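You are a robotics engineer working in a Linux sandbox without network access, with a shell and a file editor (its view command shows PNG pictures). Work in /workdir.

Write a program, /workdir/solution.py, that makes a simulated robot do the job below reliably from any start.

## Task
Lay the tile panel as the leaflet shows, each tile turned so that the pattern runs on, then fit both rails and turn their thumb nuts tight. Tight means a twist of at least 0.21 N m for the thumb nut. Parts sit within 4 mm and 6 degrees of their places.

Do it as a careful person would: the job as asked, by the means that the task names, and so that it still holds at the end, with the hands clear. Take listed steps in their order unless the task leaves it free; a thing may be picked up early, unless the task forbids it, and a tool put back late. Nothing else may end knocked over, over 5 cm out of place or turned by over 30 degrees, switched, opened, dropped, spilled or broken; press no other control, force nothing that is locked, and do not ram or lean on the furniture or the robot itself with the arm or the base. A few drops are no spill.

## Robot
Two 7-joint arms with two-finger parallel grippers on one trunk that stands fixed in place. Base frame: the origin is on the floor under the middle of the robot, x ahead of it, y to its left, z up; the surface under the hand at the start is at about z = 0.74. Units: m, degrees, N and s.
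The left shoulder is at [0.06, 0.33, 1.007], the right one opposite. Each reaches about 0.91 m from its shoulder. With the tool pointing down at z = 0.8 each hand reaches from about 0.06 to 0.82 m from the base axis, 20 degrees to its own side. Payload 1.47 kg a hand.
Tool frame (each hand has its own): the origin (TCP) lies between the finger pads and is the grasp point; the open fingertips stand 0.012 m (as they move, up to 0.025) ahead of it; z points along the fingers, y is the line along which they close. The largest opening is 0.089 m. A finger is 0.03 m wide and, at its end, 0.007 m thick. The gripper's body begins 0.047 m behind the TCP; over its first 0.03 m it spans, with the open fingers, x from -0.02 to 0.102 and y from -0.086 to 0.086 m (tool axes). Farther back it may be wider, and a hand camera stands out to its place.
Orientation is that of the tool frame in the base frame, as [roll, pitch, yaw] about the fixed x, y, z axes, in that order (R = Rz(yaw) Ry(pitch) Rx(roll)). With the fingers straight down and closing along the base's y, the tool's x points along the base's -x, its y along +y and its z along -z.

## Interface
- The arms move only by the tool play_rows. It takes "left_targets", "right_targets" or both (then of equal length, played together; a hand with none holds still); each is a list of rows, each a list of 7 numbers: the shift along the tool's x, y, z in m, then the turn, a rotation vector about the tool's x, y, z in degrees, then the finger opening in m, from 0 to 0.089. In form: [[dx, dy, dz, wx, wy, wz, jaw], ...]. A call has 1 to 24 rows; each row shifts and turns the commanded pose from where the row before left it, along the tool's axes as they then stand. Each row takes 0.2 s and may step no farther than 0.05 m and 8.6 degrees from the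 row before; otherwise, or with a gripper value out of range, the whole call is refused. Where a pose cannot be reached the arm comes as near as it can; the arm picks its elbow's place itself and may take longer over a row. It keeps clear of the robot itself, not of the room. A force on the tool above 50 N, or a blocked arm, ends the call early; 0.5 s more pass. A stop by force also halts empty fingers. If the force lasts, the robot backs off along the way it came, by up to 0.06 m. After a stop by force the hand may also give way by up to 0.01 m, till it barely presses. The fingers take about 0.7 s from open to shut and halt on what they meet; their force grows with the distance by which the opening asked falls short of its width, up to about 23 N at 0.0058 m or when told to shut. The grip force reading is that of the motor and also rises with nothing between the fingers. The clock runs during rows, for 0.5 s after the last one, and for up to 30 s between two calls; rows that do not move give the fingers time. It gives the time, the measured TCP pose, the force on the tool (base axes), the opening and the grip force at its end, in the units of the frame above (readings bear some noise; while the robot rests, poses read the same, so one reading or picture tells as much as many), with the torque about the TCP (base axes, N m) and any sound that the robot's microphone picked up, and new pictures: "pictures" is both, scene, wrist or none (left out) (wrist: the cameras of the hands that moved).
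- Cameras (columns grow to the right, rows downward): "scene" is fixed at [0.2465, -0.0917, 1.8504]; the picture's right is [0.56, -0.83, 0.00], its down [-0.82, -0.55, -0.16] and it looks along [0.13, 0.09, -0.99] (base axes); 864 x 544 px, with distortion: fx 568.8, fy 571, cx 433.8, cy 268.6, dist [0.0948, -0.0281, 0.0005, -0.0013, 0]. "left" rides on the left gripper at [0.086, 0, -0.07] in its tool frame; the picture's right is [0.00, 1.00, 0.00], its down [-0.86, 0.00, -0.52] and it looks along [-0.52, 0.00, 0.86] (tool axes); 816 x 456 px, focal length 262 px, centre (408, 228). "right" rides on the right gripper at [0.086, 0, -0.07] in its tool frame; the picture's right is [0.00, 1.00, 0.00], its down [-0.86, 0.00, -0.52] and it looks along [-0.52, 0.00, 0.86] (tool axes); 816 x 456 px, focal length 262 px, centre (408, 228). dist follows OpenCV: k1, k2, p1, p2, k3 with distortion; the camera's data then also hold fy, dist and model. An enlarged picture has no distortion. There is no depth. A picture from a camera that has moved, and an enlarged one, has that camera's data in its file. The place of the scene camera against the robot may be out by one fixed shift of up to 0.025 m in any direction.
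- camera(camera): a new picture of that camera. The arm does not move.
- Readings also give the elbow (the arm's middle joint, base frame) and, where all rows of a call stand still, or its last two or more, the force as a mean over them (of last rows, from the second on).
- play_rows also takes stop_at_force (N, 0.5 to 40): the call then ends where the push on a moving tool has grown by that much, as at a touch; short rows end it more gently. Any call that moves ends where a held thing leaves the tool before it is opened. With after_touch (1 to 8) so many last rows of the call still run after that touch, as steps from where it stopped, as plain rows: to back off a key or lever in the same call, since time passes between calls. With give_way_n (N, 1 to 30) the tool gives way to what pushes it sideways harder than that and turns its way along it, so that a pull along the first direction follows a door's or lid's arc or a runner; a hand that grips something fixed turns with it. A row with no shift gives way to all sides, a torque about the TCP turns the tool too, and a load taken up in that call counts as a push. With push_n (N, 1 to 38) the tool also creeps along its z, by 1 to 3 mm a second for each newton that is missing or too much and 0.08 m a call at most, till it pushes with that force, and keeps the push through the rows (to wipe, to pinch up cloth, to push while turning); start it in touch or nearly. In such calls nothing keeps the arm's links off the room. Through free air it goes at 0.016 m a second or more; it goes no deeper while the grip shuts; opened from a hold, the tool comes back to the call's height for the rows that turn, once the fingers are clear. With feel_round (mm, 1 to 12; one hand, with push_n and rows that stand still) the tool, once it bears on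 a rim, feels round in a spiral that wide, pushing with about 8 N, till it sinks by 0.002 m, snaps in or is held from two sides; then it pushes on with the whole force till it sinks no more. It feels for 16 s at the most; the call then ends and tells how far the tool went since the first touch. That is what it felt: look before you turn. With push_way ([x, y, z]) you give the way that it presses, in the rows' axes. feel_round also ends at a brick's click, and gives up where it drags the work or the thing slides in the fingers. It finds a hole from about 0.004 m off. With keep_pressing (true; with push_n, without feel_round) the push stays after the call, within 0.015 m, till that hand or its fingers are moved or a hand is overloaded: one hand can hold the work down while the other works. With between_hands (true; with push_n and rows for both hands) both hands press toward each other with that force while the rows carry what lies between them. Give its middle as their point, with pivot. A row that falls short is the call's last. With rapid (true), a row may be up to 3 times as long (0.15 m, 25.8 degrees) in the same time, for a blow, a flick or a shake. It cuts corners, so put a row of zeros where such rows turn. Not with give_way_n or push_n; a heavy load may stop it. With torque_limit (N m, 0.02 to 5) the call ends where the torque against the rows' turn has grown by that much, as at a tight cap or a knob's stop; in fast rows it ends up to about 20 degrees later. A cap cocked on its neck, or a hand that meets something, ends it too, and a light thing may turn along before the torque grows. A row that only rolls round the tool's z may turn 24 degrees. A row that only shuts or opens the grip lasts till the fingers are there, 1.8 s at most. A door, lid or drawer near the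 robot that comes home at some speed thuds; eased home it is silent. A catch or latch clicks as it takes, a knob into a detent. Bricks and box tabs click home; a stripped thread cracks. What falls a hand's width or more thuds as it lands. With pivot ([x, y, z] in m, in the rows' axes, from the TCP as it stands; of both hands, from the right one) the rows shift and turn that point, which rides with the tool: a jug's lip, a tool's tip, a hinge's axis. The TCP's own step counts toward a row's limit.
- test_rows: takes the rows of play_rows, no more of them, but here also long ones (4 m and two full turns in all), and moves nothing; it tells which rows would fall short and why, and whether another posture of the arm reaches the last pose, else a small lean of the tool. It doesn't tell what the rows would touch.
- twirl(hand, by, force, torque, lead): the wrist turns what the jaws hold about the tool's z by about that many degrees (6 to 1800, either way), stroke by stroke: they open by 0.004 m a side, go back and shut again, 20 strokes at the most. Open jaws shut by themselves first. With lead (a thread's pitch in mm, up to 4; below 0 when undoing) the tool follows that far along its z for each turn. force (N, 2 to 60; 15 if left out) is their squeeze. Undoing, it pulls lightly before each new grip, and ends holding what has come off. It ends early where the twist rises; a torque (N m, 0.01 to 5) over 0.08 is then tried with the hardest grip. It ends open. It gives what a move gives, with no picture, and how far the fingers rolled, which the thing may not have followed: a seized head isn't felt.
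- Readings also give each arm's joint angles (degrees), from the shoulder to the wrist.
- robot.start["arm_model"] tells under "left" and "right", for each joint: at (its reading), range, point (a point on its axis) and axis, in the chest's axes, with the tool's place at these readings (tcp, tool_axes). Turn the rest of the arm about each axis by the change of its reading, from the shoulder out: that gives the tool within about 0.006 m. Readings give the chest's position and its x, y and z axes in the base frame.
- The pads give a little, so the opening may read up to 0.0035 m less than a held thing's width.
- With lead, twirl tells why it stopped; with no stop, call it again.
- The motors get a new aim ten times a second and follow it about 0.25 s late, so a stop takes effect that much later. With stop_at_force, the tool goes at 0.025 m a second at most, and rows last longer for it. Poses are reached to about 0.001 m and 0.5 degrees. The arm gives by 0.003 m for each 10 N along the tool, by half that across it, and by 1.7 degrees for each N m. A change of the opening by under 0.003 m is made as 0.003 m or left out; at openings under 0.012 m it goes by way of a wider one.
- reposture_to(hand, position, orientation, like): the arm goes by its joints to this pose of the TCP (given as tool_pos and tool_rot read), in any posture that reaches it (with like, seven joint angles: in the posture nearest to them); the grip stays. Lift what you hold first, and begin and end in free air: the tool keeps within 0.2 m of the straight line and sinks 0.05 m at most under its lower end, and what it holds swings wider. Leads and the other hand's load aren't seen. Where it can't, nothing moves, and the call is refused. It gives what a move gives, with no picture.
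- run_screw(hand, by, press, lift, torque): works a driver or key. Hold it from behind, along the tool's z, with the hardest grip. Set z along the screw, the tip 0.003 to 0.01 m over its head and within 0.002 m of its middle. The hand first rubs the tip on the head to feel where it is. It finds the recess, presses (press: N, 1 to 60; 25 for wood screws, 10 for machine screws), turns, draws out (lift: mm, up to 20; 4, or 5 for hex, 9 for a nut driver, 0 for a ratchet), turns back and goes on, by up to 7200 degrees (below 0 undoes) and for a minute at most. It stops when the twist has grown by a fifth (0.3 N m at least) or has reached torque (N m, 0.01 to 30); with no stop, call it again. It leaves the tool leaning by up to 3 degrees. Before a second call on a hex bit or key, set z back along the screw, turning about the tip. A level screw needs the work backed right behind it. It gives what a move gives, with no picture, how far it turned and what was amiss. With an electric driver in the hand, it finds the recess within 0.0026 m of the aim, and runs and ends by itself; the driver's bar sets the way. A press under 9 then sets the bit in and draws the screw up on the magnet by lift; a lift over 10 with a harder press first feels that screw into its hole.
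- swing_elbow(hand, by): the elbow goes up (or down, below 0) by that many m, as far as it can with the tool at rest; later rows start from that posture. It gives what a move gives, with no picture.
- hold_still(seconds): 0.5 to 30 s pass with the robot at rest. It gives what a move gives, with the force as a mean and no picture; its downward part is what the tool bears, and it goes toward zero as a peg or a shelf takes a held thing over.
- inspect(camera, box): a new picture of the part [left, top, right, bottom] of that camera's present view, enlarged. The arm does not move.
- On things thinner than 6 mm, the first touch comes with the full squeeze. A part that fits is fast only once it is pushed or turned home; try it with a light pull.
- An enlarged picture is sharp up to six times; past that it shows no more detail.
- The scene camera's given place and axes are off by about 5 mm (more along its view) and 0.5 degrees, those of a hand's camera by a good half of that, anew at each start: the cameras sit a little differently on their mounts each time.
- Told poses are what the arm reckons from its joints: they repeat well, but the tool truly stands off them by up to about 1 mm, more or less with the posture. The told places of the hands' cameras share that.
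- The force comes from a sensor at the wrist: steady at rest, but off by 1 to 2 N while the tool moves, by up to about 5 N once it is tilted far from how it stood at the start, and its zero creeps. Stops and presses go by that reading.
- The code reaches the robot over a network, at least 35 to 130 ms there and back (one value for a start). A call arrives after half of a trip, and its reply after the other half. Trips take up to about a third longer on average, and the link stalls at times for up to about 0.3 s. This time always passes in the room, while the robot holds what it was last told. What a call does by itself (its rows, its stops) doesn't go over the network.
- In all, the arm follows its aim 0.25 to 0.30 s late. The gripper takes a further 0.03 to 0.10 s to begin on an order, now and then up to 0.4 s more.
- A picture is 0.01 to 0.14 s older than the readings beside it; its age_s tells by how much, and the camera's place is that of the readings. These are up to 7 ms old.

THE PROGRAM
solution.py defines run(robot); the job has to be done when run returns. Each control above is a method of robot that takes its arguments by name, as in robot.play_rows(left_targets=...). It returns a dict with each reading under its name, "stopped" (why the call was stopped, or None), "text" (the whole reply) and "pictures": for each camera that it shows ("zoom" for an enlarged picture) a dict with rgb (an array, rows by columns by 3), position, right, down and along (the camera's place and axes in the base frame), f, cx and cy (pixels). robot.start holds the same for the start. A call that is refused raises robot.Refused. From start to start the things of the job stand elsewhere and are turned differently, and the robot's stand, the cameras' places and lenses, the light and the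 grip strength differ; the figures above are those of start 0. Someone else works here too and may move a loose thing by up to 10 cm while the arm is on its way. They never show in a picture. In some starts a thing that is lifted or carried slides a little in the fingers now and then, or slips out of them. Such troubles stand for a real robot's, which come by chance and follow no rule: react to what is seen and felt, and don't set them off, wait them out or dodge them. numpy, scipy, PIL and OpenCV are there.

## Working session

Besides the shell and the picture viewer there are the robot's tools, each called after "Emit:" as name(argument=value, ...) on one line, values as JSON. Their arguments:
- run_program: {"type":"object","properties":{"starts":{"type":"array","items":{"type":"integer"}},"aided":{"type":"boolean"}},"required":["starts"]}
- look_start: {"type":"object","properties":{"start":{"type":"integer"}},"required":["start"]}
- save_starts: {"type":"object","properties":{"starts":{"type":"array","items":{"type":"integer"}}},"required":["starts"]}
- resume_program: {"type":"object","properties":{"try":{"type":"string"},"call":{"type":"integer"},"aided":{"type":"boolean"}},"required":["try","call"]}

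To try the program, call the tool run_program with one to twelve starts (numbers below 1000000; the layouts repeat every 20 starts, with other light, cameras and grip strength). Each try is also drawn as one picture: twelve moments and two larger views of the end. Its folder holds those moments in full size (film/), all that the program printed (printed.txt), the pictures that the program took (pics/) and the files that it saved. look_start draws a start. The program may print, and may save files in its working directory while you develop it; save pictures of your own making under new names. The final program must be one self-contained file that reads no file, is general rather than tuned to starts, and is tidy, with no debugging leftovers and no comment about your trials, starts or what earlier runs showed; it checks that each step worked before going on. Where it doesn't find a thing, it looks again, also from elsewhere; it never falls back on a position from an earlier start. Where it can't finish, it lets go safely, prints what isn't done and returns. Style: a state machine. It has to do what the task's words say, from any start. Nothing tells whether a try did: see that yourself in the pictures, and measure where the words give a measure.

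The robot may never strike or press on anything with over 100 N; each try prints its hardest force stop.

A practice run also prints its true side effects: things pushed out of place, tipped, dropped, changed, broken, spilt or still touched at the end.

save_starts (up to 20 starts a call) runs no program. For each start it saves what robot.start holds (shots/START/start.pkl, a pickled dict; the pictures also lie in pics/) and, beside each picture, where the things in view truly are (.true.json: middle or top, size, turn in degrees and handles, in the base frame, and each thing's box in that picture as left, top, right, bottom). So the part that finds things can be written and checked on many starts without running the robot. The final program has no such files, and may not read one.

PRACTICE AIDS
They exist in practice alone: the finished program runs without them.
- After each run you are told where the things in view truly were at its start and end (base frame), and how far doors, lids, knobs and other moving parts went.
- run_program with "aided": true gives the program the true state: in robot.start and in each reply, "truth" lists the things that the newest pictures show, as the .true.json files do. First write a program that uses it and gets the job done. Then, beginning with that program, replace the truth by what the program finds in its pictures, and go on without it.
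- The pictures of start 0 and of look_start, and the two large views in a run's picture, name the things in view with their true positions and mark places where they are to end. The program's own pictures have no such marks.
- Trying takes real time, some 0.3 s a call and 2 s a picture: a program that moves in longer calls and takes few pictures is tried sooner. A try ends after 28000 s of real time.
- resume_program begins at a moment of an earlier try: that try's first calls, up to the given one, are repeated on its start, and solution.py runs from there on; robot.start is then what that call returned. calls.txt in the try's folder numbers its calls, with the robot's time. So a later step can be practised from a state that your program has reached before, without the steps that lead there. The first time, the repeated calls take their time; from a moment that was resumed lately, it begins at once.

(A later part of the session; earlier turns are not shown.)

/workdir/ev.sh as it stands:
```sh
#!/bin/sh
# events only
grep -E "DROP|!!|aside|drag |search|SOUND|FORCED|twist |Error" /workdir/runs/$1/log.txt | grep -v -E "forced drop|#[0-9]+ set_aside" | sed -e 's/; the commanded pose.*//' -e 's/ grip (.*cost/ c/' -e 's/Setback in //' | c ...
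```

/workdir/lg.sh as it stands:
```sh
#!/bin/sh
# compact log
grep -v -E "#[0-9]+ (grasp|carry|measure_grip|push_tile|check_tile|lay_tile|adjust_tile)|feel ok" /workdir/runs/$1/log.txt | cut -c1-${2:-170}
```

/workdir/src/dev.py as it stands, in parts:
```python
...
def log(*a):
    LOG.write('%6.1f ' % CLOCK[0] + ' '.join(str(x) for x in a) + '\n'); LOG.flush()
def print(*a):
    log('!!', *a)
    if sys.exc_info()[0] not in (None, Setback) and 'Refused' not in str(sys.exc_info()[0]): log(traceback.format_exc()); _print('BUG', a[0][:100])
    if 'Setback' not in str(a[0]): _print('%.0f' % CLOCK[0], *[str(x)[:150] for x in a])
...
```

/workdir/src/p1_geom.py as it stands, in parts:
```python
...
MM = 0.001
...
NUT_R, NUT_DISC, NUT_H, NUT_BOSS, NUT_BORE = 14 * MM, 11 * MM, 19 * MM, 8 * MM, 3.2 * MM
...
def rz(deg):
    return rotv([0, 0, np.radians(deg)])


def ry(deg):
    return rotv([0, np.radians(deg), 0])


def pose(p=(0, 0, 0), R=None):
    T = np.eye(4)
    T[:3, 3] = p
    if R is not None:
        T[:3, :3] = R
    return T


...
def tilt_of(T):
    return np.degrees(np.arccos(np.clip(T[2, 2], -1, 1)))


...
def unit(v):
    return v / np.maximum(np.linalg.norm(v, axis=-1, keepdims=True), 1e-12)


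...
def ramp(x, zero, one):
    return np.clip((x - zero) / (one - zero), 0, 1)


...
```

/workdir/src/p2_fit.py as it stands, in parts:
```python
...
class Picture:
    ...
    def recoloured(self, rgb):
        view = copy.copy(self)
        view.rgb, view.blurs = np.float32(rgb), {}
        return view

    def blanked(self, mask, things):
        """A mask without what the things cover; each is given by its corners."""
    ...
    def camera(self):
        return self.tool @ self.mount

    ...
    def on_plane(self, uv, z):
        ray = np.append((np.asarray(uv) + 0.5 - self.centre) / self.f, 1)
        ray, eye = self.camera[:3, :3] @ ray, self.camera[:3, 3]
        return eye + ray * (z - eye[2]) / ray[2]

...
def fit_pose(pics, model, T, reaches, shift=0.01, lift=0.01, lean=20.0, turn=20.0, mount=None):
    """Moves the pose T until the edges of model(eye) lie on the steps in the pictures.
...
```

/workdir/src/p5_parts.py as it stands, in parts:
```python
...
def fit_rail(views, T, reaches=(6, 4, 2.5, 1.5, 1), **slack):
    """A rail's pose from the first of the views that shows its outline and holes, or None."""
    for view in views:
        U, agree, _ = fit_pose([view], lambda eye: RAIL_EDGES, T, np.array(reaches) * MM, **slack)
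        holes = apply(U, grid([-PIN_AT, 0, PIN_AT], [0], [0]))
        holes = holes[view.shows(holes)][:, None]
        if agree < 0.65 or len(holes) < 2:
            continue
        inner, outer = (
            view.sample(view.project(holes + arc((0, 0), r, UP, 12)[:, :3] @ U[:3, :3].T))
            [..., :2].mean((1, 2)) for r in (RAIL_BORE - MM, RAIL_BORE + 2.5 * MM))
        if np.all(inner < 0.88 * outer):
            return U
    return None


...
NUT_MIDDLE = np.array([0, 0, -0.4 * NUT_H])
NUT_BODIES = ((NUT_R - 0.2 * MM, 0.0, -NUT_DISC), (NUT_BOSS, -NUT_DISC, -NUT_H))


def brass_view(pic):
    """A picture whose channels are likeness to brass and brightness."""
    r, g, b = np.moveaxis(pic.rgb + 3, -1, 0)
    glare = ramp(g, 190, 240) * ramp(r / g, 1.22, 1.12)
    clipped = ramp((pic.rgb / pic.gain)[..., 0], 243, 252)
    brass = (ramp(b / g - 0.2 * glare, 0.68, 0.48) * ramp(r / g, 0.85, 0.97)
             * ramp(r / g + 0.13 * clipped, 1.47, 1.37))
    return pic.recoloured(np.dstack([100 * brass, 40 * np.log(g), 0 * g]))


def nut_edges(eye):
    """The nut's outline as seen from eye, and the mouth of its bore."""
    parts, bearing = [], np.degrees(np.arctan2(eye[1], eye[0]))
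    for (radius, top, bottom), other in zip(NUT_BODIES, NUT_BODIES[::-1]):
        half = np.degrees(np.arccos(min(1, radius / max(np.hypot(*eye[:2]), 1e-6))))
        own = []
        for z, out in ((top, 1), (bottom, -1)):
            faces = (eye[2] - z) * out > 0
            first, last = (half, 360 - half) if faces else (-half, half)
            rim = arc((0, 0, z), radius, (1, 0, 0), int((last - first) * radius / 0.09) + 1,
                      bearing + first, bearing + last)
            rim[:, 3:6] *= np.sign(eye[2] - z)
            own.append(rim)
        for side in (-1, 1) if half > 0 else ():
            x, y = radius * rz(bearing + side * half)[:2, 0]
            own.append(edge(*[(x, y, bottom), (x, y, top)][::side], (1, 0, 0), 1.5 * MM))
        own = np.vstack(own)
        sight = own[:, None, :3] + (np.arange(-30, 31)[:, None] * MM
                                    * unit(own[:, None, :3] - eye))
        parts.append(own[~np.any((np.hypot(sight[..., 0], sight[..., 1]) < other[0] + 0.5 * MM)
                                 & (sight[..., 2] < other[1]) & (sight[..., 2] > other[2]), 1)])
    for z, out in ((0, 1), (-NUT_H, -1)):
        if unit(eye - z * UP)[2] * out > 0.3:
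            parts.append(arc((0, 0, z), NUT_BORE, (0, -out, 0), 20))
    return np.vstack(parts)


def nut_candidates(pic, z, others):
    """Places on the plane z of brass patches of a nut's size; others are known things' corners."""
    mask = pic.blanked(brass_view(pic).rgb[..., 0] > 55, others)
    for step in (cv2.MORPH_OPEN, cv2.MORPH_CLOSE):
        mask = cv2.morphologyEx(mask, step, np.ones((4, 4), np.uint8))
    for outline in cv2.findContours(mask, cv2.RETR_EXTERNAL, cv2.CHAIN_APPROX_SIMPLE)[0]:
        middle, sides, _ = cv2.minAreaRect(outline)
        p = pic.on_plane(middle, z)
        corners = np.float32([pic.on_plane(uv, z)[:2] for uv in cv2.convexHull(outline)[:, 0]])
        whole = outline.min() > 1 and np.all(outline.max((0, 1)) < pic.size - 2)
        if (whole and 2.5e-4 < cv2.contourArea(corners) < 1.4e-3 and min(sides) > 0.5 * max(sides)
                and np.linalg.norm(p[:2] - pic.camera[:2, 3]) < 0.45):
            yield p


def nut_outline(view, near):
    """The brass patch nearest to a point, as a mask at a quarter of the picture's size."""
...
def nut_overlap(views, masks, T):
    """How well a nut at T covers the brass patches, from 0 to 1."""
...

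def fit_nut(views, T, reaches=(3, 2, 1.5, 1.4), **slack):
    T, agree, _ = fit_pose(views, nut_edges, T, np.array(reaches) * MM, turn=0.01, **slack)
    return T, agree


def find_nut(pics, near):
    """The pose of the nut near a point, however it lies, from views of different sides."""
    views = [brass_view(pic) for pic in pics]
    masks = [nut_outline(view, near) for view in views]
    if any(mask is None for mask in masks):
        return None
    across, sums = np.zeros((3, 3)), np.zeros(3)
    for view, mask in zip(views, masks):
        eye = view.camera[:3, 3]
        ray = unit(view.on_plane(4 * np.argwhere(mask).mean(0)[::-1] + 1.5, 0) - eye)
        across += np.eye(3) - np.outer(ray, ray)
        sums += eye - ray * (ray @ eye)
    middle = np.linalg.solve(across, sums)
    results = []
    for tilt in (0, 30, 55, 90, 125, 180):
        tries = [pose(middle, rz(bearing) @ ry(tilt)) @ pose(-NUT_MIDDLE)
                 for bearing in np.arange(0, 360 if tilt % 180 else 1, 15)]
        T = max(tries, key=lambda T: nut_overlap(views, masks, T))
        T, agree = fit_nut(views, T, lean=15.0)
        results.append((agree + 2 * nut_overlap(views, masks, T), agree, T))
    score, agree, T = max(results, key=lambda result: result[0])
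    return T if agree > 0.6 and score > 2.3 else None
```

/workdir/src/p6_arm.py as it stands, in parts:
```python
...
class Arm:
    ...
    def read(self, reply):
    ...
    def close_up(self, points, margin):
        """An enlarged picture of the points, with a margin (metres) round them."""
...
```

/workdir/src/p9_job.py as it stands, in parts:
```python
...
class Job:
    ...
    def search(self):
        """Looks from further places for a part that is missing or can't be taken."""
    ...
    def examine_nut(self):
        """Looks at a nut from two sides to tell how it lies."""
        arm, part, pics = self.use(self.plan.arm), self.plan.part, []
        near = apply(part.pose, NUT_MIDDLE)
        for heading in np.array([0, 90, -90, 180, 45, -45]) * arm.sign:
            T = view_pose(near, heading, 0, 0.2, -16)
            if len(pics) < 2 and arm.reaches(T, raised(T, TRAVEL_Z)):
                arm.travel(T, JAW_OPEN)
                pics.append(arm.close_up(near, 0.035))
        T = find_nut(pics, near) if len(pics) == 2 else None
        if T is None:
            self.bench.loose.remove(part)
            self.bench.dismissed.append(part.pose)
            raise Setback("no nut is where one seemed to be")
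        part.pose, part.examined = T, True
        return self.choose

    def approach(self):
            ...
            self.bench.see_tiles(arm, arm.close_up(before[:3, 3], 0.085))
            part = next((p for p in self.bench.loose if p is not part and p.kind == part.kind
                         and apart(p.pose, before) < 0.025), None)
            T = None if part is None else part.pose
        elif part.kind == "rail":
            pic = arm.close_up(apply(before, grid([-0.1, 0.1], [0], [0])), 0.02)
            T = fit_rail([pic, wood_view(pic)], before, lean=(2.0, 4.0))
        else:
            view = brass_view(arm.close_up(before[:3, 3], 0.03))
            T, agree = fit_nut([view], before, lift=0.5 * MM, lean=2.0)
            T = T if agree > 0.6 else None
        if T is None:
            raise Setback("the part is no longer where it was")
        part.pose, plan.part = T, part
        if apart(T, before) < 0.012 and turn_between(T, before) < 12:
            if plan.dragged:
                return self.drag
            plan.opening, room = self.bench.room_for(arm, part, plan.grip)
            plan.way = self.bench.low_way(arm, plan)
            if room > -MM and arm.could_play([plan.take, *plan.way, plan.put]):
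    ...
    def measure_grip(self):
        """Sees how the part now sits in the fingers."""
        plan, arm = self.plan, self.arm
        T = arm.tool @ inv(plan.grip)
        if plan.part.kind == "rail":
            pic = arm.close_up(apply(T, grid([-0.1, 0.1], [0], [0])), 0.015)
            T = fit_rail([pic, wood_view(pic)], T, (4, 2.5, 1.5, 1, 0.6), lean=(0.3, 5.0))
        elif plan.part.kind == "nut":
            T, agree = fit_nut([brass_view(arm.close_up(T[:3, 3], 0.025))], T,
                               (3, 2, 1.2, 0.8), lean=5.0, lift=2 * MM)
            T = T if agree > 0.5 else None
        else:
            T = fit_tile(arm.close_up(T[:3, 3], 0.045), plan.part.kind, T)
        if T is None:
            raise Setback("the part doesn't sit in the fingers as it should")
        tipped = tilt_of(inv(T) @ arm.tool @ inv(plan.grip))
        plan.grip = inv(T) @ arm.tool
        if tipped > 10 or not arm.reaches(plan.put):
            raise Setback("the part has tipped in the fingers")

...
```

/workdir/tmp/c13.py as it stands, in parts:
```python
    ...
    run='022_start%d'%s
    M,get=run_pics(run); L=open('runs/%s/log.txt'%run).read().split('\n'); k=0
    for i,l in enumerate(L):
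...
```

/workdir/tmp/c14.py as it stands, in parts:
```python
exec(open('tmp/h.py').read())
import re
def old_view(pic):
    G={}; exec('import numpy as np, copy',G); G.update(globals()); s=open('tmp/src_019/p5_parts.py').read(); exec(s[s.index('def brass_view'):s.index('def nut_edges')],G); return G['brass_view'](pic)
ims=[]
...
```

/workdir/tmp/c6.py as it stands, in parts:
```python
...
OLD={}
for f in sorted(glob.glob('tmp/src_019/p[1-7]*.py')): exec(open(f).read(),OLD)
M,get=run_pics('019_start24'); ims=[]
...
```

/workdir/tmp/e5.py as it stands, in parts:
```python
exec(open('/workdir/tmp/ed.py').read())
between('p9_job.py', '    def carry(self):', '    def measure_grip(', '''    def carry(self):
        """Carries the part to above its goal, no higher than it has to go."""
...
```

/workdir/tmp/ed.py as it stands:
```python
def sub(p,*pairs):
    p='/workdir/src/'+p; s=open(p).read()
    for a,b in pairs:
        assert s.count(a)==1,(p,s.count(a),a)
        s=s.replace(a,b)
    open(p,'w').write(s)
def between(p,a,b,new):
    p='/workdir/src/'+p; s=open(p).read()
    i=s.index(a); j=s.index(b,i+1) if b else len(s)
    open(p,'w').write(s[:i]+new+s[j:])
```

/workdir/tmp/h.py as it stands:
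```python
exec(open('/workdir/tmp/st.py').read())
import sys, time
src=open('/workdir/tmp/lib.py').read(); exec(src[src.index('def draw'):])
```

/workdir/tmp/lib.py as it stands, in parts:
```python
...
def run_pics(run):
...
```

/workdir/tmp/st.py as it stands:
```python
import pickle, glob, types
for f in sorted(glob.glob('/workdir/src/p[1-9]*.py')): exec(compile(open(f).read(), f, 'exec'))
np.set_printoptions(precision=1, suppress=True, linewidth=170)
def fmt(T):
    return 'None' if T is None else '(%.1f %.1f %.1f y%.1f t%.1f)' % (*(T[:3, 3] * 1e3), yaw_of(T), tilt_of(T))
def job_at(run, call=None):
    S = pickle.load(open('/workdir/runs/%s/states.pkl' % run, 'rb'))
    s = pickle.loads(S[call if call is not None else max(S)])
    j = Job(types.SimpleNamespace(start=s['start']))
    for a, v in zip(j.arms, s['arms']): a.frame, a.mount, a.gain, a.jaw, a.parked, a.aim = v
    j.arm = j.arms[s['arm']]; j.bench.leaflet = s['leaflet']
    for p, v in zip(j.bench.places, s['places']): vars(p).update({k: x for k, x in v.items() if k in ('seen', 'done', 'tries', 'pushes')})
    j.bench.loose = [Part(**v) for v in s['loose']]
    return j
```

View /workdir/tmp/a.png

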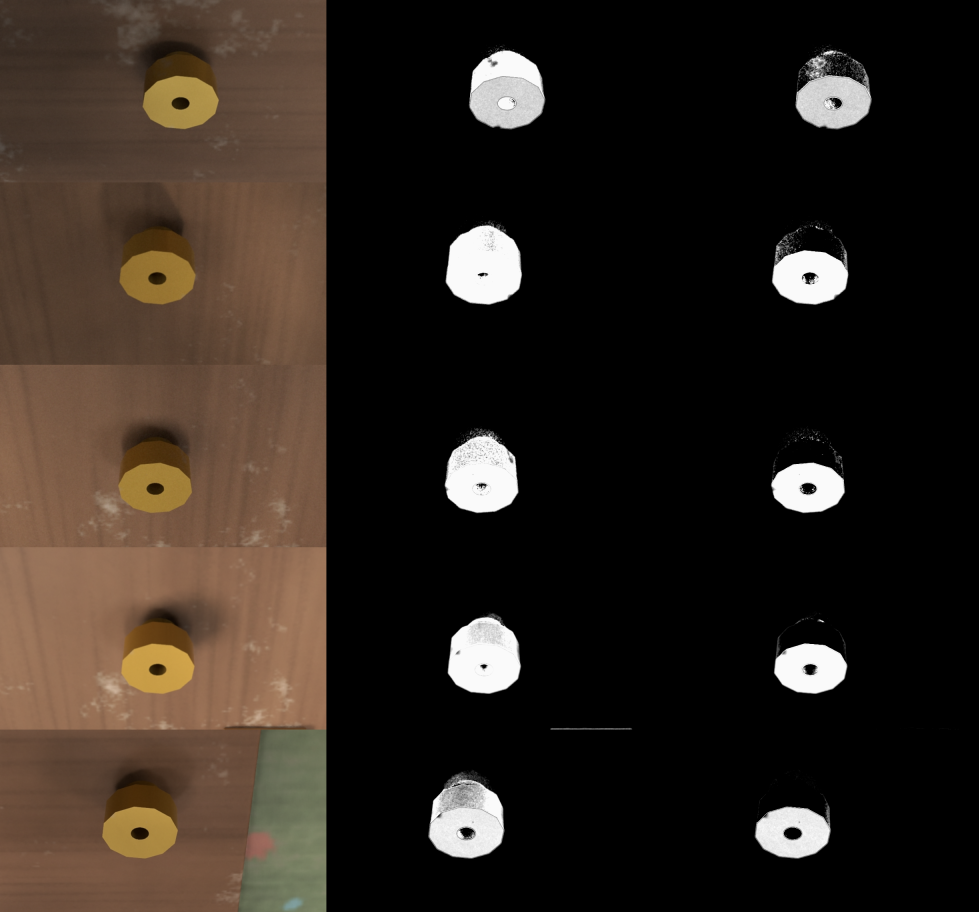

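```bash
cd /workdir && python - <<'E'
exec(open('tmp/ed.py').read())
between('p5_parts.py','def brass_view','def nut_edges','''def brass_view(pic, reddest):
    """A picture whose channels are likeness to brass and brightness."""
    r, g, b = np.moveaxis(pic.rgb + 3, -1, 0)
    glare = ramp(g, 190, 240) * ramp(r / g, 1.22, 1.12)
    clipped = ramp((pic.rgb / pic.gain)[..., 0], 243, 252)
    brass = (ramp(b / g - 0.2 * glare, 0.68, 0.48) * ramp(r / g, 0.85, 0.97)
             * ramp(r / g + 0.13 * clipped, reddest, reddest - 0.1))
    return pic.recoloured(np.dstack([100 * brass, 40 * np.log(g), 0 * g]))


''')
sub('p5_parts.py',
("NUT_BOSS, -NUT_DISC, -NUT_H))\n","""NUT_BOSS, -NUT_DISC, -NUT_H))
BRASS_LIT, BRASS_ANY = 1.47, 1.75     # red over green; orange paint and shaded brass lie between
"""),
("pic.blanked(brass_view(pic).rgb","pic.blanked(brass_view(pic, BRASS_LIT).rgb"))
between('p5_parts.py','def fit_nut(',None,'''def fit_nut(pic, T, reaches, **slack):
    """Refines a nut's pose; None if it isn't there."""
    fits = [fit_pose([brass_view(pic, reddest)], nut_edges, T, np.array(reaches) * MM, turn=0.01,
                     **slack) for reddest in (BRASS_ANY, BRASS_LIT)]
    return next((T for T, agree, _ in fits if agree > 0.55), None)


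def find_nut(pics, near, reddest):
    """The pose of the nut near a point, however it lies, from views of different sides."""
    views = [brass_view(pic, reddest) for pic in pics]
    masks = [nut_outline(view, near) for view in views]
    if any(mask is None for mask in masks):
        return None
    across, sums = np.zeros((3, 3)), np.zeros(3)
    for view, mask in zip(views, masks):
        eye = view.camera[:3, 3]
        ray = unit(view.on_plane(4 * np.argwhere(mask).mean(0)[::-1] + 1.5, 0) - eye)
        across += np.eye(3) - np.outer(ray, ray)
        sums += eye - ray * (ray @ eye)
    middle = np.linalg.solve(across, sums)
    results = []
    for tilt in (0, 30, 55, 90, 125, 180):
        tries = [pose(middle, rz(bearing) @ ry(tilt)) @ pose(-NUT_MIDDLE)
                 for bearing in np.arange(0, 360 if tilt % 180 else 1, 15)]
        T = max(tries, key=lambda T: nut_overlap(views, masks, T))
        T, agree, _ = fit_pose(views, nut_edges, T, np.array([3, 2, 1.5, 1.4]) * MM, lean=15.0,
                               turn=0.01)
        results.append((agree + 2 * nut_overlap(views, masks, T), agree, T))
    score, agree, T = max(results, key=lambda result: result[0])
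    return T if agree > 0.6 and score > 2.3 else None
''')
sub('p9_job.py',
("""        T = find_nut(pics, near) if len(pics) == 2 else None
""","""        fits = (find_nut(pics, near, red) for red in (BRASS_ANY, BRASS_LIT) if len(pics) == 2)
        T = next((T for T in fits if T is not None), None)
"""),
("""            view = brass_view(arm.close_up(before[:3, 3], 0.03))
            T, agree = fit_nut([view], before, lift=0.5 * MM, lean=2.0)
            T = T if agree > 0.6 else None
""","""            T = fit_nut(arm.close_up(before[:3, 3], 0.03), before, (3, 2, 1.5, 1.4),
                        lift=0.5 * MM, lean=2.0)
"""),
("""            T, agree = fit_nut([brass_view(arm.close_up(T[:3, 3], 0.025))], T,
                               (3, 2, 1.2, 0.8), lean=5.0, lift=2 * MM)
            T = T if agree > 0.5 else None
""","""            T = fit_nut(arm.close_up(T[:3, 3], 0.025), T, (3, 2, 1.2, 0.8), lift=2 * MM, lean=5.0)
"""))
E
cat > tmp/c15.py <<'E'
exec(open('tmp/h.py').read().replace("for f in sorted","for f in sorted"))
import re
s=open('src/p5_parts.py').read(); s=s[s.index('def find_nut'):].replace("return T if agree > 0.6 and score > 2.3 else None","return T,agree,score").replace('return None','return None,0,0'); exec(s)
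for run in sys.argv[1:]:
    M,get=run_pics(run); L=open('runs/%s/log.txt'%run).read().split('\n'); out=[]
    for i,l in enumerate(L):
        if re.search(r'#\d+ examine_nut',l):
            n=int(re.search(r'#(\d+)',l).group(1)); ms=[m for m in M if m['n']>n][:2]
            g=re.search(r'nut \((\S+) (\S+) (\S+) ',L[i-1])
            if not g or len(ms)<2: continue
            near=np.array([float(x) for x in g.groups()])*MM+NUT_MIDDLE
            pics=[get(m['n']) for m in ms]
            r=[find_nut(pics,near,red) for red in (BRASS_ANY,BRASS_LIT)]
            out.append('%d:'%n+('t%.0f %.2f %.2f'%(tilt_of(r[0][0]),r[0][1],r[0][2]) if r[0][0] is not None else 'None')+('' if r[0][2]>2.45 else ' [LIT %.2f %.2f]'%r[1][1:]))
    print(run,' | '.join(out))
E
ls runs | grep -E '^(019|022)' | OMP_NUM_THREADS=1 xargs -P 2 -n1 python tmp/c15.py 2>&1 | cut -c1-330
```

```text
019_start21 600:t55 0.91 2.84 | 609:t0 0.88 2.70 | 688:t0 1.00 2.93
019_start0 622:t91 1.00 2.89 | 631:t12 0.88 2.74 | 688:t1 1.00 2.92
019_start22 602:None [LIT 0.00 0.00]
019_start24 662:t1 0.87 2.74 | 704:t1 0.99 2.91
019_start25 558:t1 0.87 2.69 | 612:t2 1.00 2.91
019_start27 
019_start26 626:t0 1.00 2.92 | 669:t0 0.99 2.91
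019_start3 592:t90 0.87 2.65 | 610:t90 0.87 2.66
022_start60 738:t91 0.92 2.77 | 747:t13 0.87 2.70 | 776:t0 0.98 2.89 | 810:t1 1.00 2.91 | 832:t0 1.00 2.93 | 859:t1 0.97 2.88 | 906:t0 1.00 2.93 | 923:t0 0.98 2.89
022_start62 
022_start61 809:t2 0.88 2.72 | 832:t1 0.99 2.89 | 844:t55 0.96 2.87 | 874:t0 1.00 2.94 | 896:t0 1.00 2.94 | 923:t1 0.96 2.86 | 973:t0 1.00 2.94 | 990:t1 0.95 2.85 | 1017:t1 0.97 2.88
022_start63 635:t89 0.86 2.68 | 642:t1 0.99 2.91 | 701:t89 0.85 2.66 | 729:t0 0.96 2.88 | 824:t0 0.96 2.88
022_start64 790:t1 1.00 2.92 | 816:t0 1.00 2.92 | 828:t3 0.83 2.65 | 875:t0 1.00 2.92 | 937:t0 1.00 2.94
022_start65 719:t1 1.00 2.94 | 790:t1 0.99 2.90 | 802:t1 0.86 2.67 | 830:t1 0.96 2.87 | 870:t1 0.99 2.91 | 887:t1 0.96 2.85 | 929:t1 0.97 2.80 | 946:t2 0.98 2.90
022_start66 659:t2 0.98 2.89 | 718:t0 1.00 2.92 | 730:t0 0.99 2.90 | 797:t1 0.97 2.89 | 824:t1 1.00 2.92 | 851:t0 0.97 2.88
022_start67 767:t1 0.94 2.83 | 793:t0 0.98 2.89 | 830:t0 0.98 2.91 | 842:t0 0.98 2.91 | 894:t0 0.99 2.92 | 911:t0 0.97 2.89
```

```bash
cd /workdir && for s in 64 65 66 67; do echo "=== $s"; ./ev.sh 022_start$s 150 | grep -v -E "search|no nut is|twist at" | head -40; done; for s in 60 61 62 63; do echo "=== $s"; ./ev.sh 022_start$s 150 | awk '/rail|nut|Not done/{exit} 1' ; done
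```

```text
=== 64
 116.7 plan left orange (305.9 -335.1 765.9 y166.9 t24.1) -> aside (537.2 249.2 766.7 y-90.0 t0.0) c 27.9 gap None
 160.2 DROP red at (9.3 122.6 36.7 y-15.3 t0.1)
 540.0 DROP orange at (55.7 117.8 43.2 y121.5 t0.3)
 555.7 !! grasp: a finger came down on something
 923.7 DROP rail at (62.1 -194.4 30.2 y44.9 t0.1)
 994.0 !! carry: the left arm did not arrive: stopped in row 5 (left hand): the held thing left the tool
1017.3 DROP rail at (-66.3 52.6 37.8 y-51.1 t0.3)
1024.7 plan left rail (409.3 102.9 789.0 y127.9 t0.1) -> aside (437.2 249.6 760.7 y0.0 t0.0) c 8.0 gap None
1040.9 DROP rail at (-48.0 157.2 37.6 y38.1 t0.1)
1052.8 plan left rail (427.2 213.6 768.3 y32.0 t4.6) -> aside (497.5 309.4 760.7 y0.0 t0.0) c 8.2 gap None
1062.4 DROP rail at (-22.0 200.7 41.2 y20.5 t4.3)
1081.7 DROP rail at (-68.0 100.6 43.2 y55.1 t0.2)
1089.1 plan right rail (397.7 126.6 788.8 y63.1 t2.5) -> aside (438.5 -149.3 761.4 y0.0 t0.0) c 9.9 gap None
1199.9 DROP nut at (3.7 -252.2 17.5 y-0.1 t0.2)
1444.4 #862 nut_twist left
1446.4    twist 0.40024166579664244 [-0.09, -0.4]
1786.7 !! Not done: the near nut
=== 65
 210.6 DROP blue at (-77.5 139.6 36.4 y64.8 t0.4)
 324.4 DROP blue at (-6.6 117.7 35.7 y35.4 t0.2)
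 422.4 DROP orange at (-70.6 -239.3 36.6 y1.4 t0.1)
 624.4 DROP orange at (32.0 -100.3 47.3 y143.0 t3.2)
 633.5 plan right orange (573.9 -79.2 779.5 y107.8 t31.6) -> aside (407.4 -309.7 767.4 y0.0 t0.0) c 15.7 gap None
 688.1 DROP orange at (-53.3 -68.8 36.5 y-156.4 t0.2)
 954.7 DROP red at (-102.6 -151.6 36.2 y-77.1 t0.1)
1294.4 FORCED UNDO
1305.0 #751 nut_twist right
1319.2    twist 0.3999822358680651 [0.04, -0.08, -0.06, -0.06, -0.05, -0.04, 0.01, 0.0, 0.05, 0.06, 0.01, -0.18, -0.24, -0.27, -0.28, -0.29, -0.4]
1509.6 !! check_nut: the nut does not run down its thread
1579.5 DROP nut at (41.2 245.0 17.3 y-0.1 t0.6)
1850.7 !! Not done: the right nut; the near nut
=== 66
 174.2 DROP blue at (14.5 58.8 42.3 y-39.7 t0.1)
 494.3 DROP blue at (16.8 226.5 36.3 y90.9 t0.0)
 847.3 DROP rail at (10.2 -127.1 43.4 y7.3 t0.1)
 866.4 DROP rail at (5.6 -132.7 42.9 y102.9 t0.1)
 936.9 DROP rail at (65.3 206.6 36.9 y89.9 t0.1)
1174.8 FORCED UNDO
1185.3 #691 nut_twist right
1189.8    twist 0.3199547489970494 [-0.1, -0.24, -0.3, -0.29, -0.34]
1379.2 !! check_nut: the nut does not run down its thread
1802.7 !! Not done: the right nut; the near nut
=== 67
 122.5 plan right blue (384.9 -217.1 768.1 y-172.4 t0.0) -> aside (368.8 -249.2 768.1 y0.0 t0.0) c 6.6 gap None
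 424.1 DROP orange at (20.7 -131.8 47.9 y-128.3 t0.1)
 614.1 DROP orange at (-42.1 42.2 42.4 y-125.9 t0.2)
 621.6 plan left orange (385.5 -15.9 794.6 y-140.6 t1.7) -> aside (387.7 150.1 767.4 y0.0 t0.0) c 8.5 gap None
 668.4 DROP orange at (-40.9 111.1 42.5 y-70.1 t0.1)
 781.7 DROP red at (-16.1 175.2 37.0 y176.5 t0.1)
 809.6 DROP red at (-59.2 88.7 42.0 y113.3 t0.1)
 912.2 DROP blue at (28.6 80.6 42.8 y179.8 t0.1)
 972.4 !! approach: it found no way there; nothing moved
 977.7 !! approach: it found no way there; nothing moved
 982.2 !! approach: it found no way there; nothing moved
 986.5 plan left red (252.6 -230.1 763.4 y-3.2 t24.3) -> aside (387.7 150.1 767.4 y180.0 t0.0) c 24.1 gap None
1105.1 plan left rail (467.0 389.6 749.4 y-1.6 t0.0) -> drag (467.0 401.6 749.4 y-1.6 t0.0) c 36.7 gap None
1113.1 #731 drag left
1188.8 DROP nut at (-89.8 230.4 17.1 y0.0 t0.7)
1484.7 !! Not done: the right nut; the near nut
=== 60
 423.8 !! carry: the right arm did not arrive: stopped in row 8 (right hand): the held thing left the tool
 600.7 !! grasp: the fingers shut at 0.0 mm
 720.5 DROP blue at (-42.2 -58.2 43.2 y132.9 t0.1)
 781.2 !! carry: the left arm did not arrive: stopped in row 7 (left hand): the held thing left the tool
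=== 61
 357.4 DROP blue at (-30.2 257.5 35.3 y-51.5 t0.1)
1028.8 !! lay_tile: the tile does not reach the plate
=== 62
 117.4 plan right red (355.5 -235.3 761.9 y85.2 t47.1) -> aside (468.5 -409.3 767.1 y90.0 t0.0) c 37.3 gap None
 233.3 DROP blue at (32.1 -92.0 48.6 y-47.5 t0.1)
 596.1 #409 search left
 599.8 #412 search left
 607.5 #417 search right
 615.1 #422 search left
 624.0 #427 search right
 630.7 #432 search left
 649.1 DROP orange at (-102.0 -280.0 36.7 y-47.5 t0.3)
 657.9 #452 search right
 666.1 #457 search left
 673.6 plan left red (359.8 386.9 762.6 y58.2 t15.3) -> aside (406.6 149.5 767.3 y0.0 t0.0) c 7.0 gap None
 690.0 DROP red at (-128.4 242.2 38.9 y10.4 t2.9)
 702.3 #482 search left
 707.5 #485 search left
 712.3 #490 search right
 717.9 #495 search left
 725.2 #500 search right
 734.2 #505 search left
 745.9 #510 search right
 756.6 #515 search left
 866.9 DROP red at (-83.4 87.9 42.4 y136.8 t0.1)
=== 63
```

```bash
cd /workdir && ./lg.sh 022_start62 150 | awk '/DROP rail/{f=1} f' | grep -v -E "search|loose" | head -42; python - <<'E'
exec(open('tmp/h.py').read())
M,get=run_pics('022_start62'); print([(m['n'],int(m['f'])) for m in M[-28:]])
E
```

```text
1093.3 DROP rail at (9.9 -126.3 42.3 y7.6 t0.2)
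1094.3 !! Setback in carry: forced drop
1094.3 #739 recover right
1096.9 #741 inspect right
1100.4 plan left rail (668.3 241.1 761.3 y92.5 t0.0) -> the right rail grip (0.0 0.0 20.9 y0.0 t0.0) open 37 cost 25.2 gap None
1100.4 #744 approach right
1109.6   seen (669.2 240.6 761.6 y92.5 t0.1) truth-est [ -65.2 -213.6   15.4] open 37
1122.4 DROP rail at (25.3 -44.0 37.6 y-133.2 t0.1)
1123.4 !! Setback in carry: forced drop
1123.4 #757 recover left
1126.0 #759 inspect left
1131.2 plan right rail (549.8 -97.2 788.9 y44.9 t0.3) -> the right rail grip (0.0 0.0 20.9 y0.0 t0.0) open 37 cost 20.4 gap None
1131.2 #762 approach left
1140.0   seen (550.1 -96.0 789.2 y44.9 t0.3) truth-est [  3.9  22.  -12.2] open 37
1147.5 #773 fit_rail right
1147.5   in hand (0.16 0.25 -0.35 | 0.00 0.24 0.11) w 20.7 truth-est [ 25.3  37.1 -29.2]
1153.6 #778 press_rail right
1159.4    feel HIT off [ 1.1 -0.3  4. ] F [ 0.  -0.4  0.2]
1167.0    feel HIT off [-0.1  0.5  4. ] F [ 0.1 -0.6  0.4]
1168.0 #788 inspect right
1186.9 plan right rail (537.9 -189.0 770.8 y0.1 t1.6) -> drag (537.9 -201.0 770.8 y0.1 t1.6) grip (-0.9 -0.0 29.2 y0.0 t1.6) open 0 cost 38.8 gap None
1186.9 #802 approach right
1191.5 !! Setback in approach: the part is no longer where it was
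1191.5 #805 recover right
1198.3 #810 inspect right
1218.8 plan right rail (537.5 -188.6 770.9 y0.2 t0.9) -> drag (537.6 -200.6 770.9 y0.2 t0.9) grip (0.5 -0.0 27.9 y90.0 t0.9) open 0 cost 38.2 gap None
1218.8 #823 approach right
1224.1 !! Setback in approach: the part is no longer where it was
1224.1 #826 recover right
1232.7 #831 inspect right
1302.5 plan right rail (538.1 -188.4 772.6 y0.0 t2.8) -> drag (532.1 -198.8 772.6 y0.0 t2.8) grip (-1.8 -0.0 31.3 y-180.0 t2.8) open 0 cost 37.4 gap N
1302.5 #884 approach right
1311.7 !! Setback in approach: the part is no longer where it was
1311.7 #887 recover right
1321.8 #892 inspect right
1415.9 #945 finish right
1420.2 !! Not done: the near rail; the right nut; the near nut
1420.2 real 1290 cpu 86
[(818, 385), (823, 385), (826, 560), (831, 385), (834, 385), (839, 385), (844, 385), (849, 385), (854, 385), (859, 385), (864, 385), (869, 385), (874, 385), (879, 385), (884, 385), (887, 328), (892, 385), (895, 385), (900, 385), (905, 385), (910, 385), (915, 385), (920, 385), (925, 385), (930, 385), (935, 385), (940, 385), (945, 385)]
```

```bash
cd /workdir && cat tmp/m.py; python tmp/m.py 022_start62:744 022_start62:791 022_start62:805 022_start62:887; for s in 65 66; do ./lg.sh 022_start$s 260 | awk '/FORCED/{f=1} f' | head -14; done; ./lg.sh 022_start63 200 | awk '/^11[56]/{f=1} f' | head -30
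```

```text
exec(open('/workdir/tmp/lib.py').read())
# usage: m.py run:n run:n ...
ims=[]
for a in sys.argv[1:]:
    r,n=a.split(':'); M,get=run_pics(r); k=min(m['n'] for m in M if m['n']>=int(n)); print(r,k); ims.append(get(k).raw)
c=2 if len(ims)<=4 else 3
mosaic(ims,'tmp/a.png',min(c,len(ims)),0.8 if c==2 else 0.6)
022_start62 744
022_start62 792
022_start62 805
022_start62 887
1294.4 FORCED UNDO
1294.4 #744 check_nut right
1300.2    feel HIT off [0.5 0.3 4. ] F [ 0.4 -0.3  0.4]
1305.0 #751 nut_twist right
1319.2    twist 0.3999822358680651 [0.04, -0.08, -0.06, -0.06, -0.05, -0.04, 0.01, 0.0, 0.05, 0.06, 0.01, -0.18, -0.24, -0.27, -0.28, -0.29, -0.4]
1391.8    #769 twirl {'hand': 'right', 'by': -1080.0, 'lead': -1.0} fingers rolled: -931.0 / strokes: 7 [[0.5276, -0.062, 0.8115]]
1464.5    #770 twirl {'hand': 'right', 'by': -1080.0, 'lead': -1.0} fingers rolled: -890.0 / strokes: 6 [[0.5273, -0.0623, 0.8153]]
1508.6    #771 stopped: it has come off its thread and is still held
1508.6    #771 twirl {'hand': 'right', 'by': -1080.0, 'lead': -1.0} fingers rolled: -540.0 / strokes: 4 [[0.5272, -0.0625, 0.822]]
1509.6 !! Setback in check_nut: the nut does not run down its thread
1509.6 #772 recover right
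1510.7 #773 put_down right
1524.8    feel HIT off [ 1.   0.1 33.5] F [ 0.8 -0.2 -0.1]
1532.0 #784 inspect right
1174.8 FORCED UNDO
1174.8 #684 check_nut right
1180.5    feel HIT off [ 0.2 -0.1  3.9] F [-0.6  0.3  0.9]
1185.3 #691 nut_twist right
1189.8    twist 0.3199547489970494 [-0.1, -0.24, -0.3, -0.29, -0.34]
1261.9    #697 twirl {'hand': 'right', 'by': -1080.0, 'lead': -1.0} fingers rolled: -911.0 / strokes: 7 [[0.477, -0.112, 0.8111]]
1334.4    #698 twirl {'hand': 'right', 'by': -1080.0, 'lead': -1.0} fingers rolled: -900.0 / strokes: 6 [[0.4779, -0.1128, 0.8137]]
1378.2    #699 stopped: it has come off its thread and is still held
1378.2    #699 twirl {'hand': 'right', 'by': -1080.0, 'lead': -1.0} fingers rolled: -540.0 / strokes: 4 [[0.4777, -0.1125, 0.8206]]
1379.2 !! Setback in check_nut: the nut does not run down its thread
1379.2 #700 recover right
1380.2 #701 put_down right
1394.4    feel HIT off [ 0.2  0.7 32.4] F [-2.   0.5  1.5]
1401.8 #712 inspect right
1154.9    twist 0.3302189870024189 [0.02, 0.07, 0.06, 0.1, 0.1, -0.03, -0.08, -0.16, -0.24, -0.27, -0.33]
1157.4 plan left nut (238.9 518.7 752.8 y178.1 t89.2) -> aside (387.9 382.6 771.4 y90.0 t14.2) grip (-14.7 0.0 6.1 y180.0 t39.2) open 39 cost 20.0 gap None
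1157.4 #688 approach right
1169.2   seen (239.5 518.2 751.4 y179.2 t89.2) truth-est [ 104.  -342.1   20.7] open 43
1169.2 plan left nut (239.5 518.2 751.4 y179.2 t89.2) -> aside (387.9 382.6 771.4 y90.0 t14.2) grip (-15.9 -0.0 7.7 y-180.0 t39.2) open 39 cost 28.3 gap None
1169.2 #695 approach left
1173.3 !! Setback in approach: it found no way there; nothing moved
1173.3 #697 recover left
1180.6 plan left nut (251.0 516.7 758.1 y0.0 t0.0) -> the near nut grip (0.0 0.0 19.8 y-30.0 t0.0) open 43 cost 11.3 gap None
1180.6 #701 examine_nut left
1190.4 plan left nut (239.0 518.6 752.4 y178.3 t89.5) -> aside (387.9 382.7 771.5 y90.0 t14.5) grip (-15.7 0.0 4.7 y-0.0 t69.5) open 39 cost 29.8 gap None
1190.4 #708 approach left
1198.5   seen (239.2 518.7 752.2 y178.5 t89.9) truth-est [ 104.3 -342.5   19.8] open 43
1209.5 #718 set_aside left
1212.2    feel HIT off [0.3 0.4 2.9] F [-0.5 -0.6  4. ]
1224.8 plan left nut (387.0 376.9 770.1 y0.0 t0.0) -> the near nut grip (0.0 0.0 16.3 y0.0 t0.0) open 43 cost 8.5 gap None
1224.8 #729 examine_nut left
1233.5 !! Setback in examine_nut: no nut is where one seemed to be
1233.5 #736 recover left
1238.5 #741 search left
1241.5   loose 
1241.5 #744 search left
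1249.1   loose 
1249.1 #749 search right
1256.2   loose 
1256.2 #754 search left
1263.0   loose 
1263.0 #759 search right
1268.9   loose 
1268.9 #764 search left
```

View /workdir/tmp/a.png

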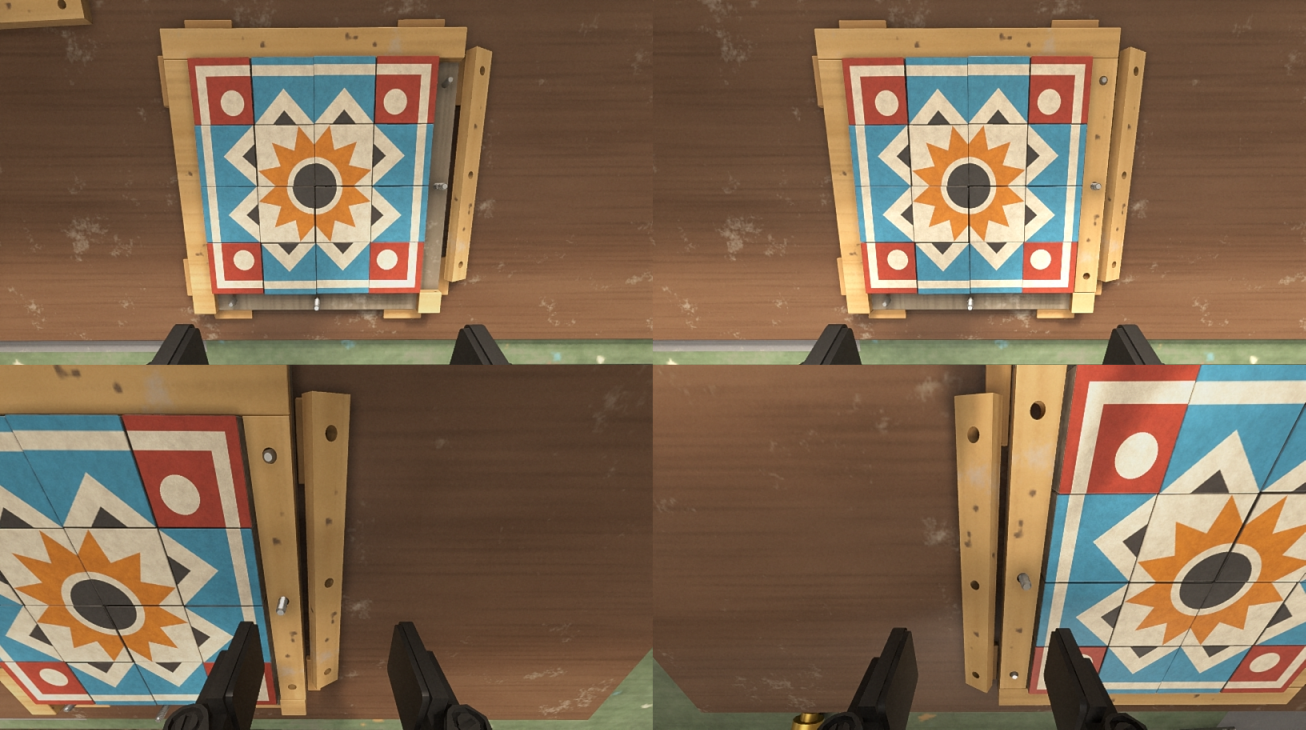

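```bash
cd /workdir && ./lg.sh 022_start60 170 | awk '$1>583 && $1<625' ; echo; ./lg.sh 022_start60 170 | awk '$1>979 && $1<1012'; echo; cut -c1-170 runs/022_start61/log.txt | awk '$1>1005 && $1<1060' | head -24; echo; ./lg.sh 022_start62 250 | awk '($1>100 && $1<120) || ($1>590 && $1<780)' | grep -v -E "approach|seen|in hand|feel|search|inspect|recover"
```

```text
 585.6 #390 inspect right
 590.8   panel 10:-0.0,0.0,0.1 loose 9
 590.8 plan right blue (488.1 -195.2 767.3 y-0.2 t0.0) -> the blue tile in row 3, column 4 grip (0.0 0.0 11.1 y0.0 t0.0) open 66 cost 11.9 gap 0
 590.8 #394 approach right
 595.9   seen (487.9 -194.6 767.3 y-0.3 t0.0) truth-est [ 0.1 -0.4  0.7] open 66
 600.7 !! Setback in grasp: the fingers shut at 0.0 mm
 600.7 #401 recover right
 608.5 #406 inspect right
 612.2   panel  loose 9
 612.2 plan left blue (497.5 447.0 759.9 y-156.8 t12.4) -> the blue tile in row 3, column 4 grip (0.0 0.0 13.1 y180.0 t0.0) open 66 cost 14.3 gap 0
 612.2 #409 approach right
 621.0   seen (497.1 446.1 761.6 y-156.7 t13.0) truth-est [0.8 0.7 1.2] open 66

 980.6 DROP rail at (-42.8 159.3 36.9 y29.6 t0.2)
 981.7 !! Setback in carry: forced drop
 981.7 #652 recover left
 988.6 #657 inspect left
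 992.5   panel 8:-0.3,0.1,0.1 12:-0.5,-0.1,-0.0 13:0.1,0.2,-0.0 15:-0.3,-1.2,-0.1 16:0.0,0.0,0.0 loose 4
 992.5 plan left rail (484.2 167.9 767.0 y25.1 t2.9) -> the near rail grip (0.0 0.0 20.9 y0.0 t0.0) open 37 cost 11.8 gap None
 992.5 #660 approach left
 995.3   seen (486.3 163.6 775.3 y27.2 t5.8) truth-est [ 17.1 -86.3   1.7] open 37
 999.8 !! Setback in grasp: the fingers shut at 0.0 mm
 999.8 #667 recover left
1006.7 #672 inspect left
1010.3   panel 15:-0.4,-1.3,-0.1 16:0.0,0.0,0.0 loose 4
1010.3 plan left rail (480.9 174.8 767.4 y25.8 t3.9) -> the near rail grip (0.0 0.0 20.9 y180.0 t0.0) open 37 cost 11.8 gap None
1010.3 #675 approach left

1013.3   seen (346.9 339.5 762.9 y-92.4 t19.7) truth-est [ 1.4 -1.5  0.6] open 66
1013.3 #647 grasp left
1016.6    feel ok off [0.5 0.2 0.4] F [ 0.5 -0.2  1.3]
1018.4 #650 carry left
1023.6 #652 lay_tile left
1023.6 #652 measure_grip left
1023.6   in hand (-0.50 -0.54 0.35 | -0.24 0.07 -0.21) w 50.0 truth-est [-1.6 -2.7  0.4]
1026.5    feel ok off [-0.2 -0.5 -0.6] F [-0.4 -0.1  0.9]
1027.5    feel ok off [-0.3 -0.6 -0.2] F [-0.8  0.1  0.9]
1028.8    feel HIT off [ 0.2  0.2 10.3] F [-0.4  0.8  1.4]
1028.8 !! Setback in lay_tile: the tile does not reach the plate
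1028.8 #657 recover left
1029.9 #658 put_down left
1041.8    feel HIT off [ 1.1 -0.1 31.1] F [-0.2 -0.2  1.4]
1049.0 #669 inspect left
1052.9   panel  loose 5
1052.9 #672 inspect left
1056.0   panel  loose 5
1056.0 plan left red (487.9 302.7 768.0 y-0.1 t0.0) -> the red tile in row 4, column 4 grip (0.0 0.0 11.1 y-90.0 t0.0) open 66 cost 11.5 gap 0
1056.0 #675 approach left

 102.2   frame left (526.8 -50.3 763.3 y0.1 t0.0) mount (4.35 -1.01 -4.19 | 0.11 -0.12 -0.57) [1.  1.  1.1]
 102.2   frame right (527.6 -49.2 763.1 y0.2 t0.0) mount (-0.79 -0.97 2.02 | 0.02 0.08 -0.16) [1.  1.  1.1]
 102.2   leaflet (745.8 -110.6 739.3 y4.0 t0.0)
 102.2 #70 survey right
 117.4   loose red(558, -438) red(375, -239) red(355, -235) blu(488, -331) blu(419, -340) blu(488, -244) ora(570, -331) ora(570, -243) rai(653, -323) nut(705, -362) red(365, 282) red(359, 385) blu(486, 396) blu(487, 232) blu(565, 124) blu(573, 304) b
 117.4 plan right red (355.5 -235.3 761.9 y85.2 t47.1) -> aside (468.5 -409.3 767.1 y90.0 t0.0) grip (0.0 9.4 15.6 y90.0 t24.0) open 61 cost 37.3 gap None
 596.1   panel 9:-0.7,0.4,0.6 loose 9
 599.8   loose red(558, -438) rai(653, -323) nut(705, -362) blu(573, 304) rai(669, 241) nut(559, 359) blu(564, 125) blu(486, 233) red(359, 387)
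 607.5   loose red(558, -438) rai(653, -323) nut(705, -362) blu(573, 304) rai(669, 241) nut(559, 359) blu(564, 125) blu(486, 233) red(359, 387)
 615.1   loose red(558, -438) rai(653, -323) nut(705, -362) blu(486, 233) red(359, 387) blu(564, 125) blu(572, 304) rai(668, 241) nut(551, 366)
 624.0   loose blu(486, 233) red(359, 387) blu(572, 304) rai(668, 241) nut(551, 366) red(557, -439) blu(564, 127) rai(652, -323) nut(703, -367)
 630.7   loose blu(572, 304) rai(668, 241) red(557, -439) blu(564, 127) rai(652, -323) nut(703, -367) red(359, 386) blu(487, 232) nut(558, 360)
 636.2   loose blu(572, 304) rai(668, 241) red(557, -439) blu(564, 127) rai(652, -323) nut(703, -367) red(359, 386) blu(487, 232) nut(558, 360) ora(405, -421)
 636.2 plan right orange (405.8 -421.1 767.1 y-0.8 t0.0) -> the orange tile in row 3, column 3 grip (0.0 0.0 11.1 y90.0 t0.0) open 66 cost 11.0 gap 0
 649.1 DROP orange at (-102.0 -280.0 36.7 y-47.5 t0.3)
 650.1 !! Setback in carry: forced drop
 666.1   loose red(557, -439) red(359, 386) rai(653, -324) nut(706, -364) blu(565, 123) blu(573, 303) blu(486, 231) rai(669, 240) nut(552, 359)
 673.6   loose red(359, 386) blu(565, 123) blu(573, 303) blu(486, 231) rai(669, 240) nut(552, 359) red(557, -439) rai(652, -323) nut(705, -366)
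 673.6 plan left red (359.8 386.9 762.6 y58.2 t15.3) -> aside (406.6 149.5 767.3 y0.0 t0.0) grip (0.0 0.0 11.1 y0.0 t0.0) open 66 cost 7.0 gap None
 690.0 DROP red at (-128.4 242.2 38.9 y10.4 t2.9)
 691.0 !! Setback in carry: forced drop
 702.3   panel  loose 9
 707.5   loose blu(573, 303) rai(669, 240) red(557, -439) rai(652, -323) nut(705, -366) red(397, 191) blu(486, 232) blu(564, 125) nut(556, 355)
 712.3   loose blu(573, 303) rai(669, 240) red(557, -439) rai(652, -323) nut(705, -366) red(397, 191) blu(486, 232) blu(564, 125) nut(556, 355)
 717.9   loose rai(669, 240) red(557, -439) rai(652, -323) nut(705, -366) red(397, 191) blu(564, 125) blu(486, 228) blu(573, 301) nut(554, 354)
 725.2   loose rai(669, 240) rai(652, -323) red(397, 191) blu(564, 125) blu(486, 228) blu(573, 301) nut(554, 354) red(557, -438) nut(704, -362)
 734.2   loose rai(669, 240) rai(652, -323) blu(486, 228) blu(573, 301) nut(554, 354) red(557, -438) nut(704, -362) red(398, 191) blu(565, 125)
 745.9   loose rai(669, 240) rai(652, -323) blu(486, 228) blu(573, 301) nut(554, 354) red(557, -438) nut(704, -362) red(398, 191) blu(565, 125)
 756.6   loose rai(652, -323) blu(486, 228) red(557, -438) nut(704, -362) red(398, 191) blu(564, 125) blu(572, 304) rai(668, 241) nut(551, 366)
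 765.9   loose rai(652, -323) blu(486, 228) red(557, -438) nut(704, -362) red(398, 191) blu(564, 125) blu(572, 304) rai(668, 241) nut(551, 366) ora(426, -330)
 765.9 plan right orange (426.2 -330.4 767.1 y-48.9 t0.0) -> the orange tile in row 3, column 3 grip (0.0 0.0 11.1 y-90.0 t0.0) open 66 cost 11.1 gap 0
```

```bash
cd /workdir && grep -E "search|survey|recover" runs/022_start62/log.txt | head -24 | tr '\n' ';'; sed -n '/117.4 plan/,+8p' runs/022_start62/log.txt | cut -c1-170; python tmp/m.py 022_start62:71 022_start62:418 022_start62:453 022_start62:491
```

```text
 102.2 #70 survey right; 234.3 #151 recover right; 596.1 #409 search left; 599.8 #412 search left; 607.5 #417 search right; 615.1 #422 search left; 624.0 #427 search right; 630.7 #432 search left; 650.1 #447 recover right; 657.9 #452 search right; 666.1 #457 search left; 691.0 #474 recover left; 702.3 #482 search left; 707.5 #485 search left; 712.3 #490 search right; 717.9 #495 search left; 725.2 #500 search right; 734.2 #505 search left; 745.9 #510 search right; 756.6 #515 search left; 867.9 #586 recover left;1094.3 #739 recover right;1123.4 #757 recover left;1172.1 #792 search right; 117.4 plan right red (355.5 -235.3 761.9 y85.2 t47.1) -> aside (468.5 -409.3 767.1 y90.0 t0.0) grip (0.0 9.4 15.6 y90.0 t24.0) open 61 cost 37.3 gap None
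 117.4 #79 approach left
 130.5   seen (375.8 -239.2 767.1 y-8.0 t0.0) truth-est [ 0.2 -0.8  0.9] open 61
 130.5 plan left red (366.0 282.9 767.3 y-128.1 t0.0) -> the red tile in row 1, column 1 grip (0.0 0.0 11.1 y90.0 t0.0) open 66 cost 12.2 gap 0
 130.5 #84 approach right
 142.7   seen (366.9 284.2 767.3 y-128.3 t0.0) truth-est [ 0.1 -0.2  0.7] open 66
 142.7 #91 grasp left
 145.9    feel ok off [-0.4 -0.3 -0.7] F [-0.3 -0.1 -0.2]
 147.3 #94 carry left
022_start62 74
022_start62 422
022_start62 457
022_start62 495
```

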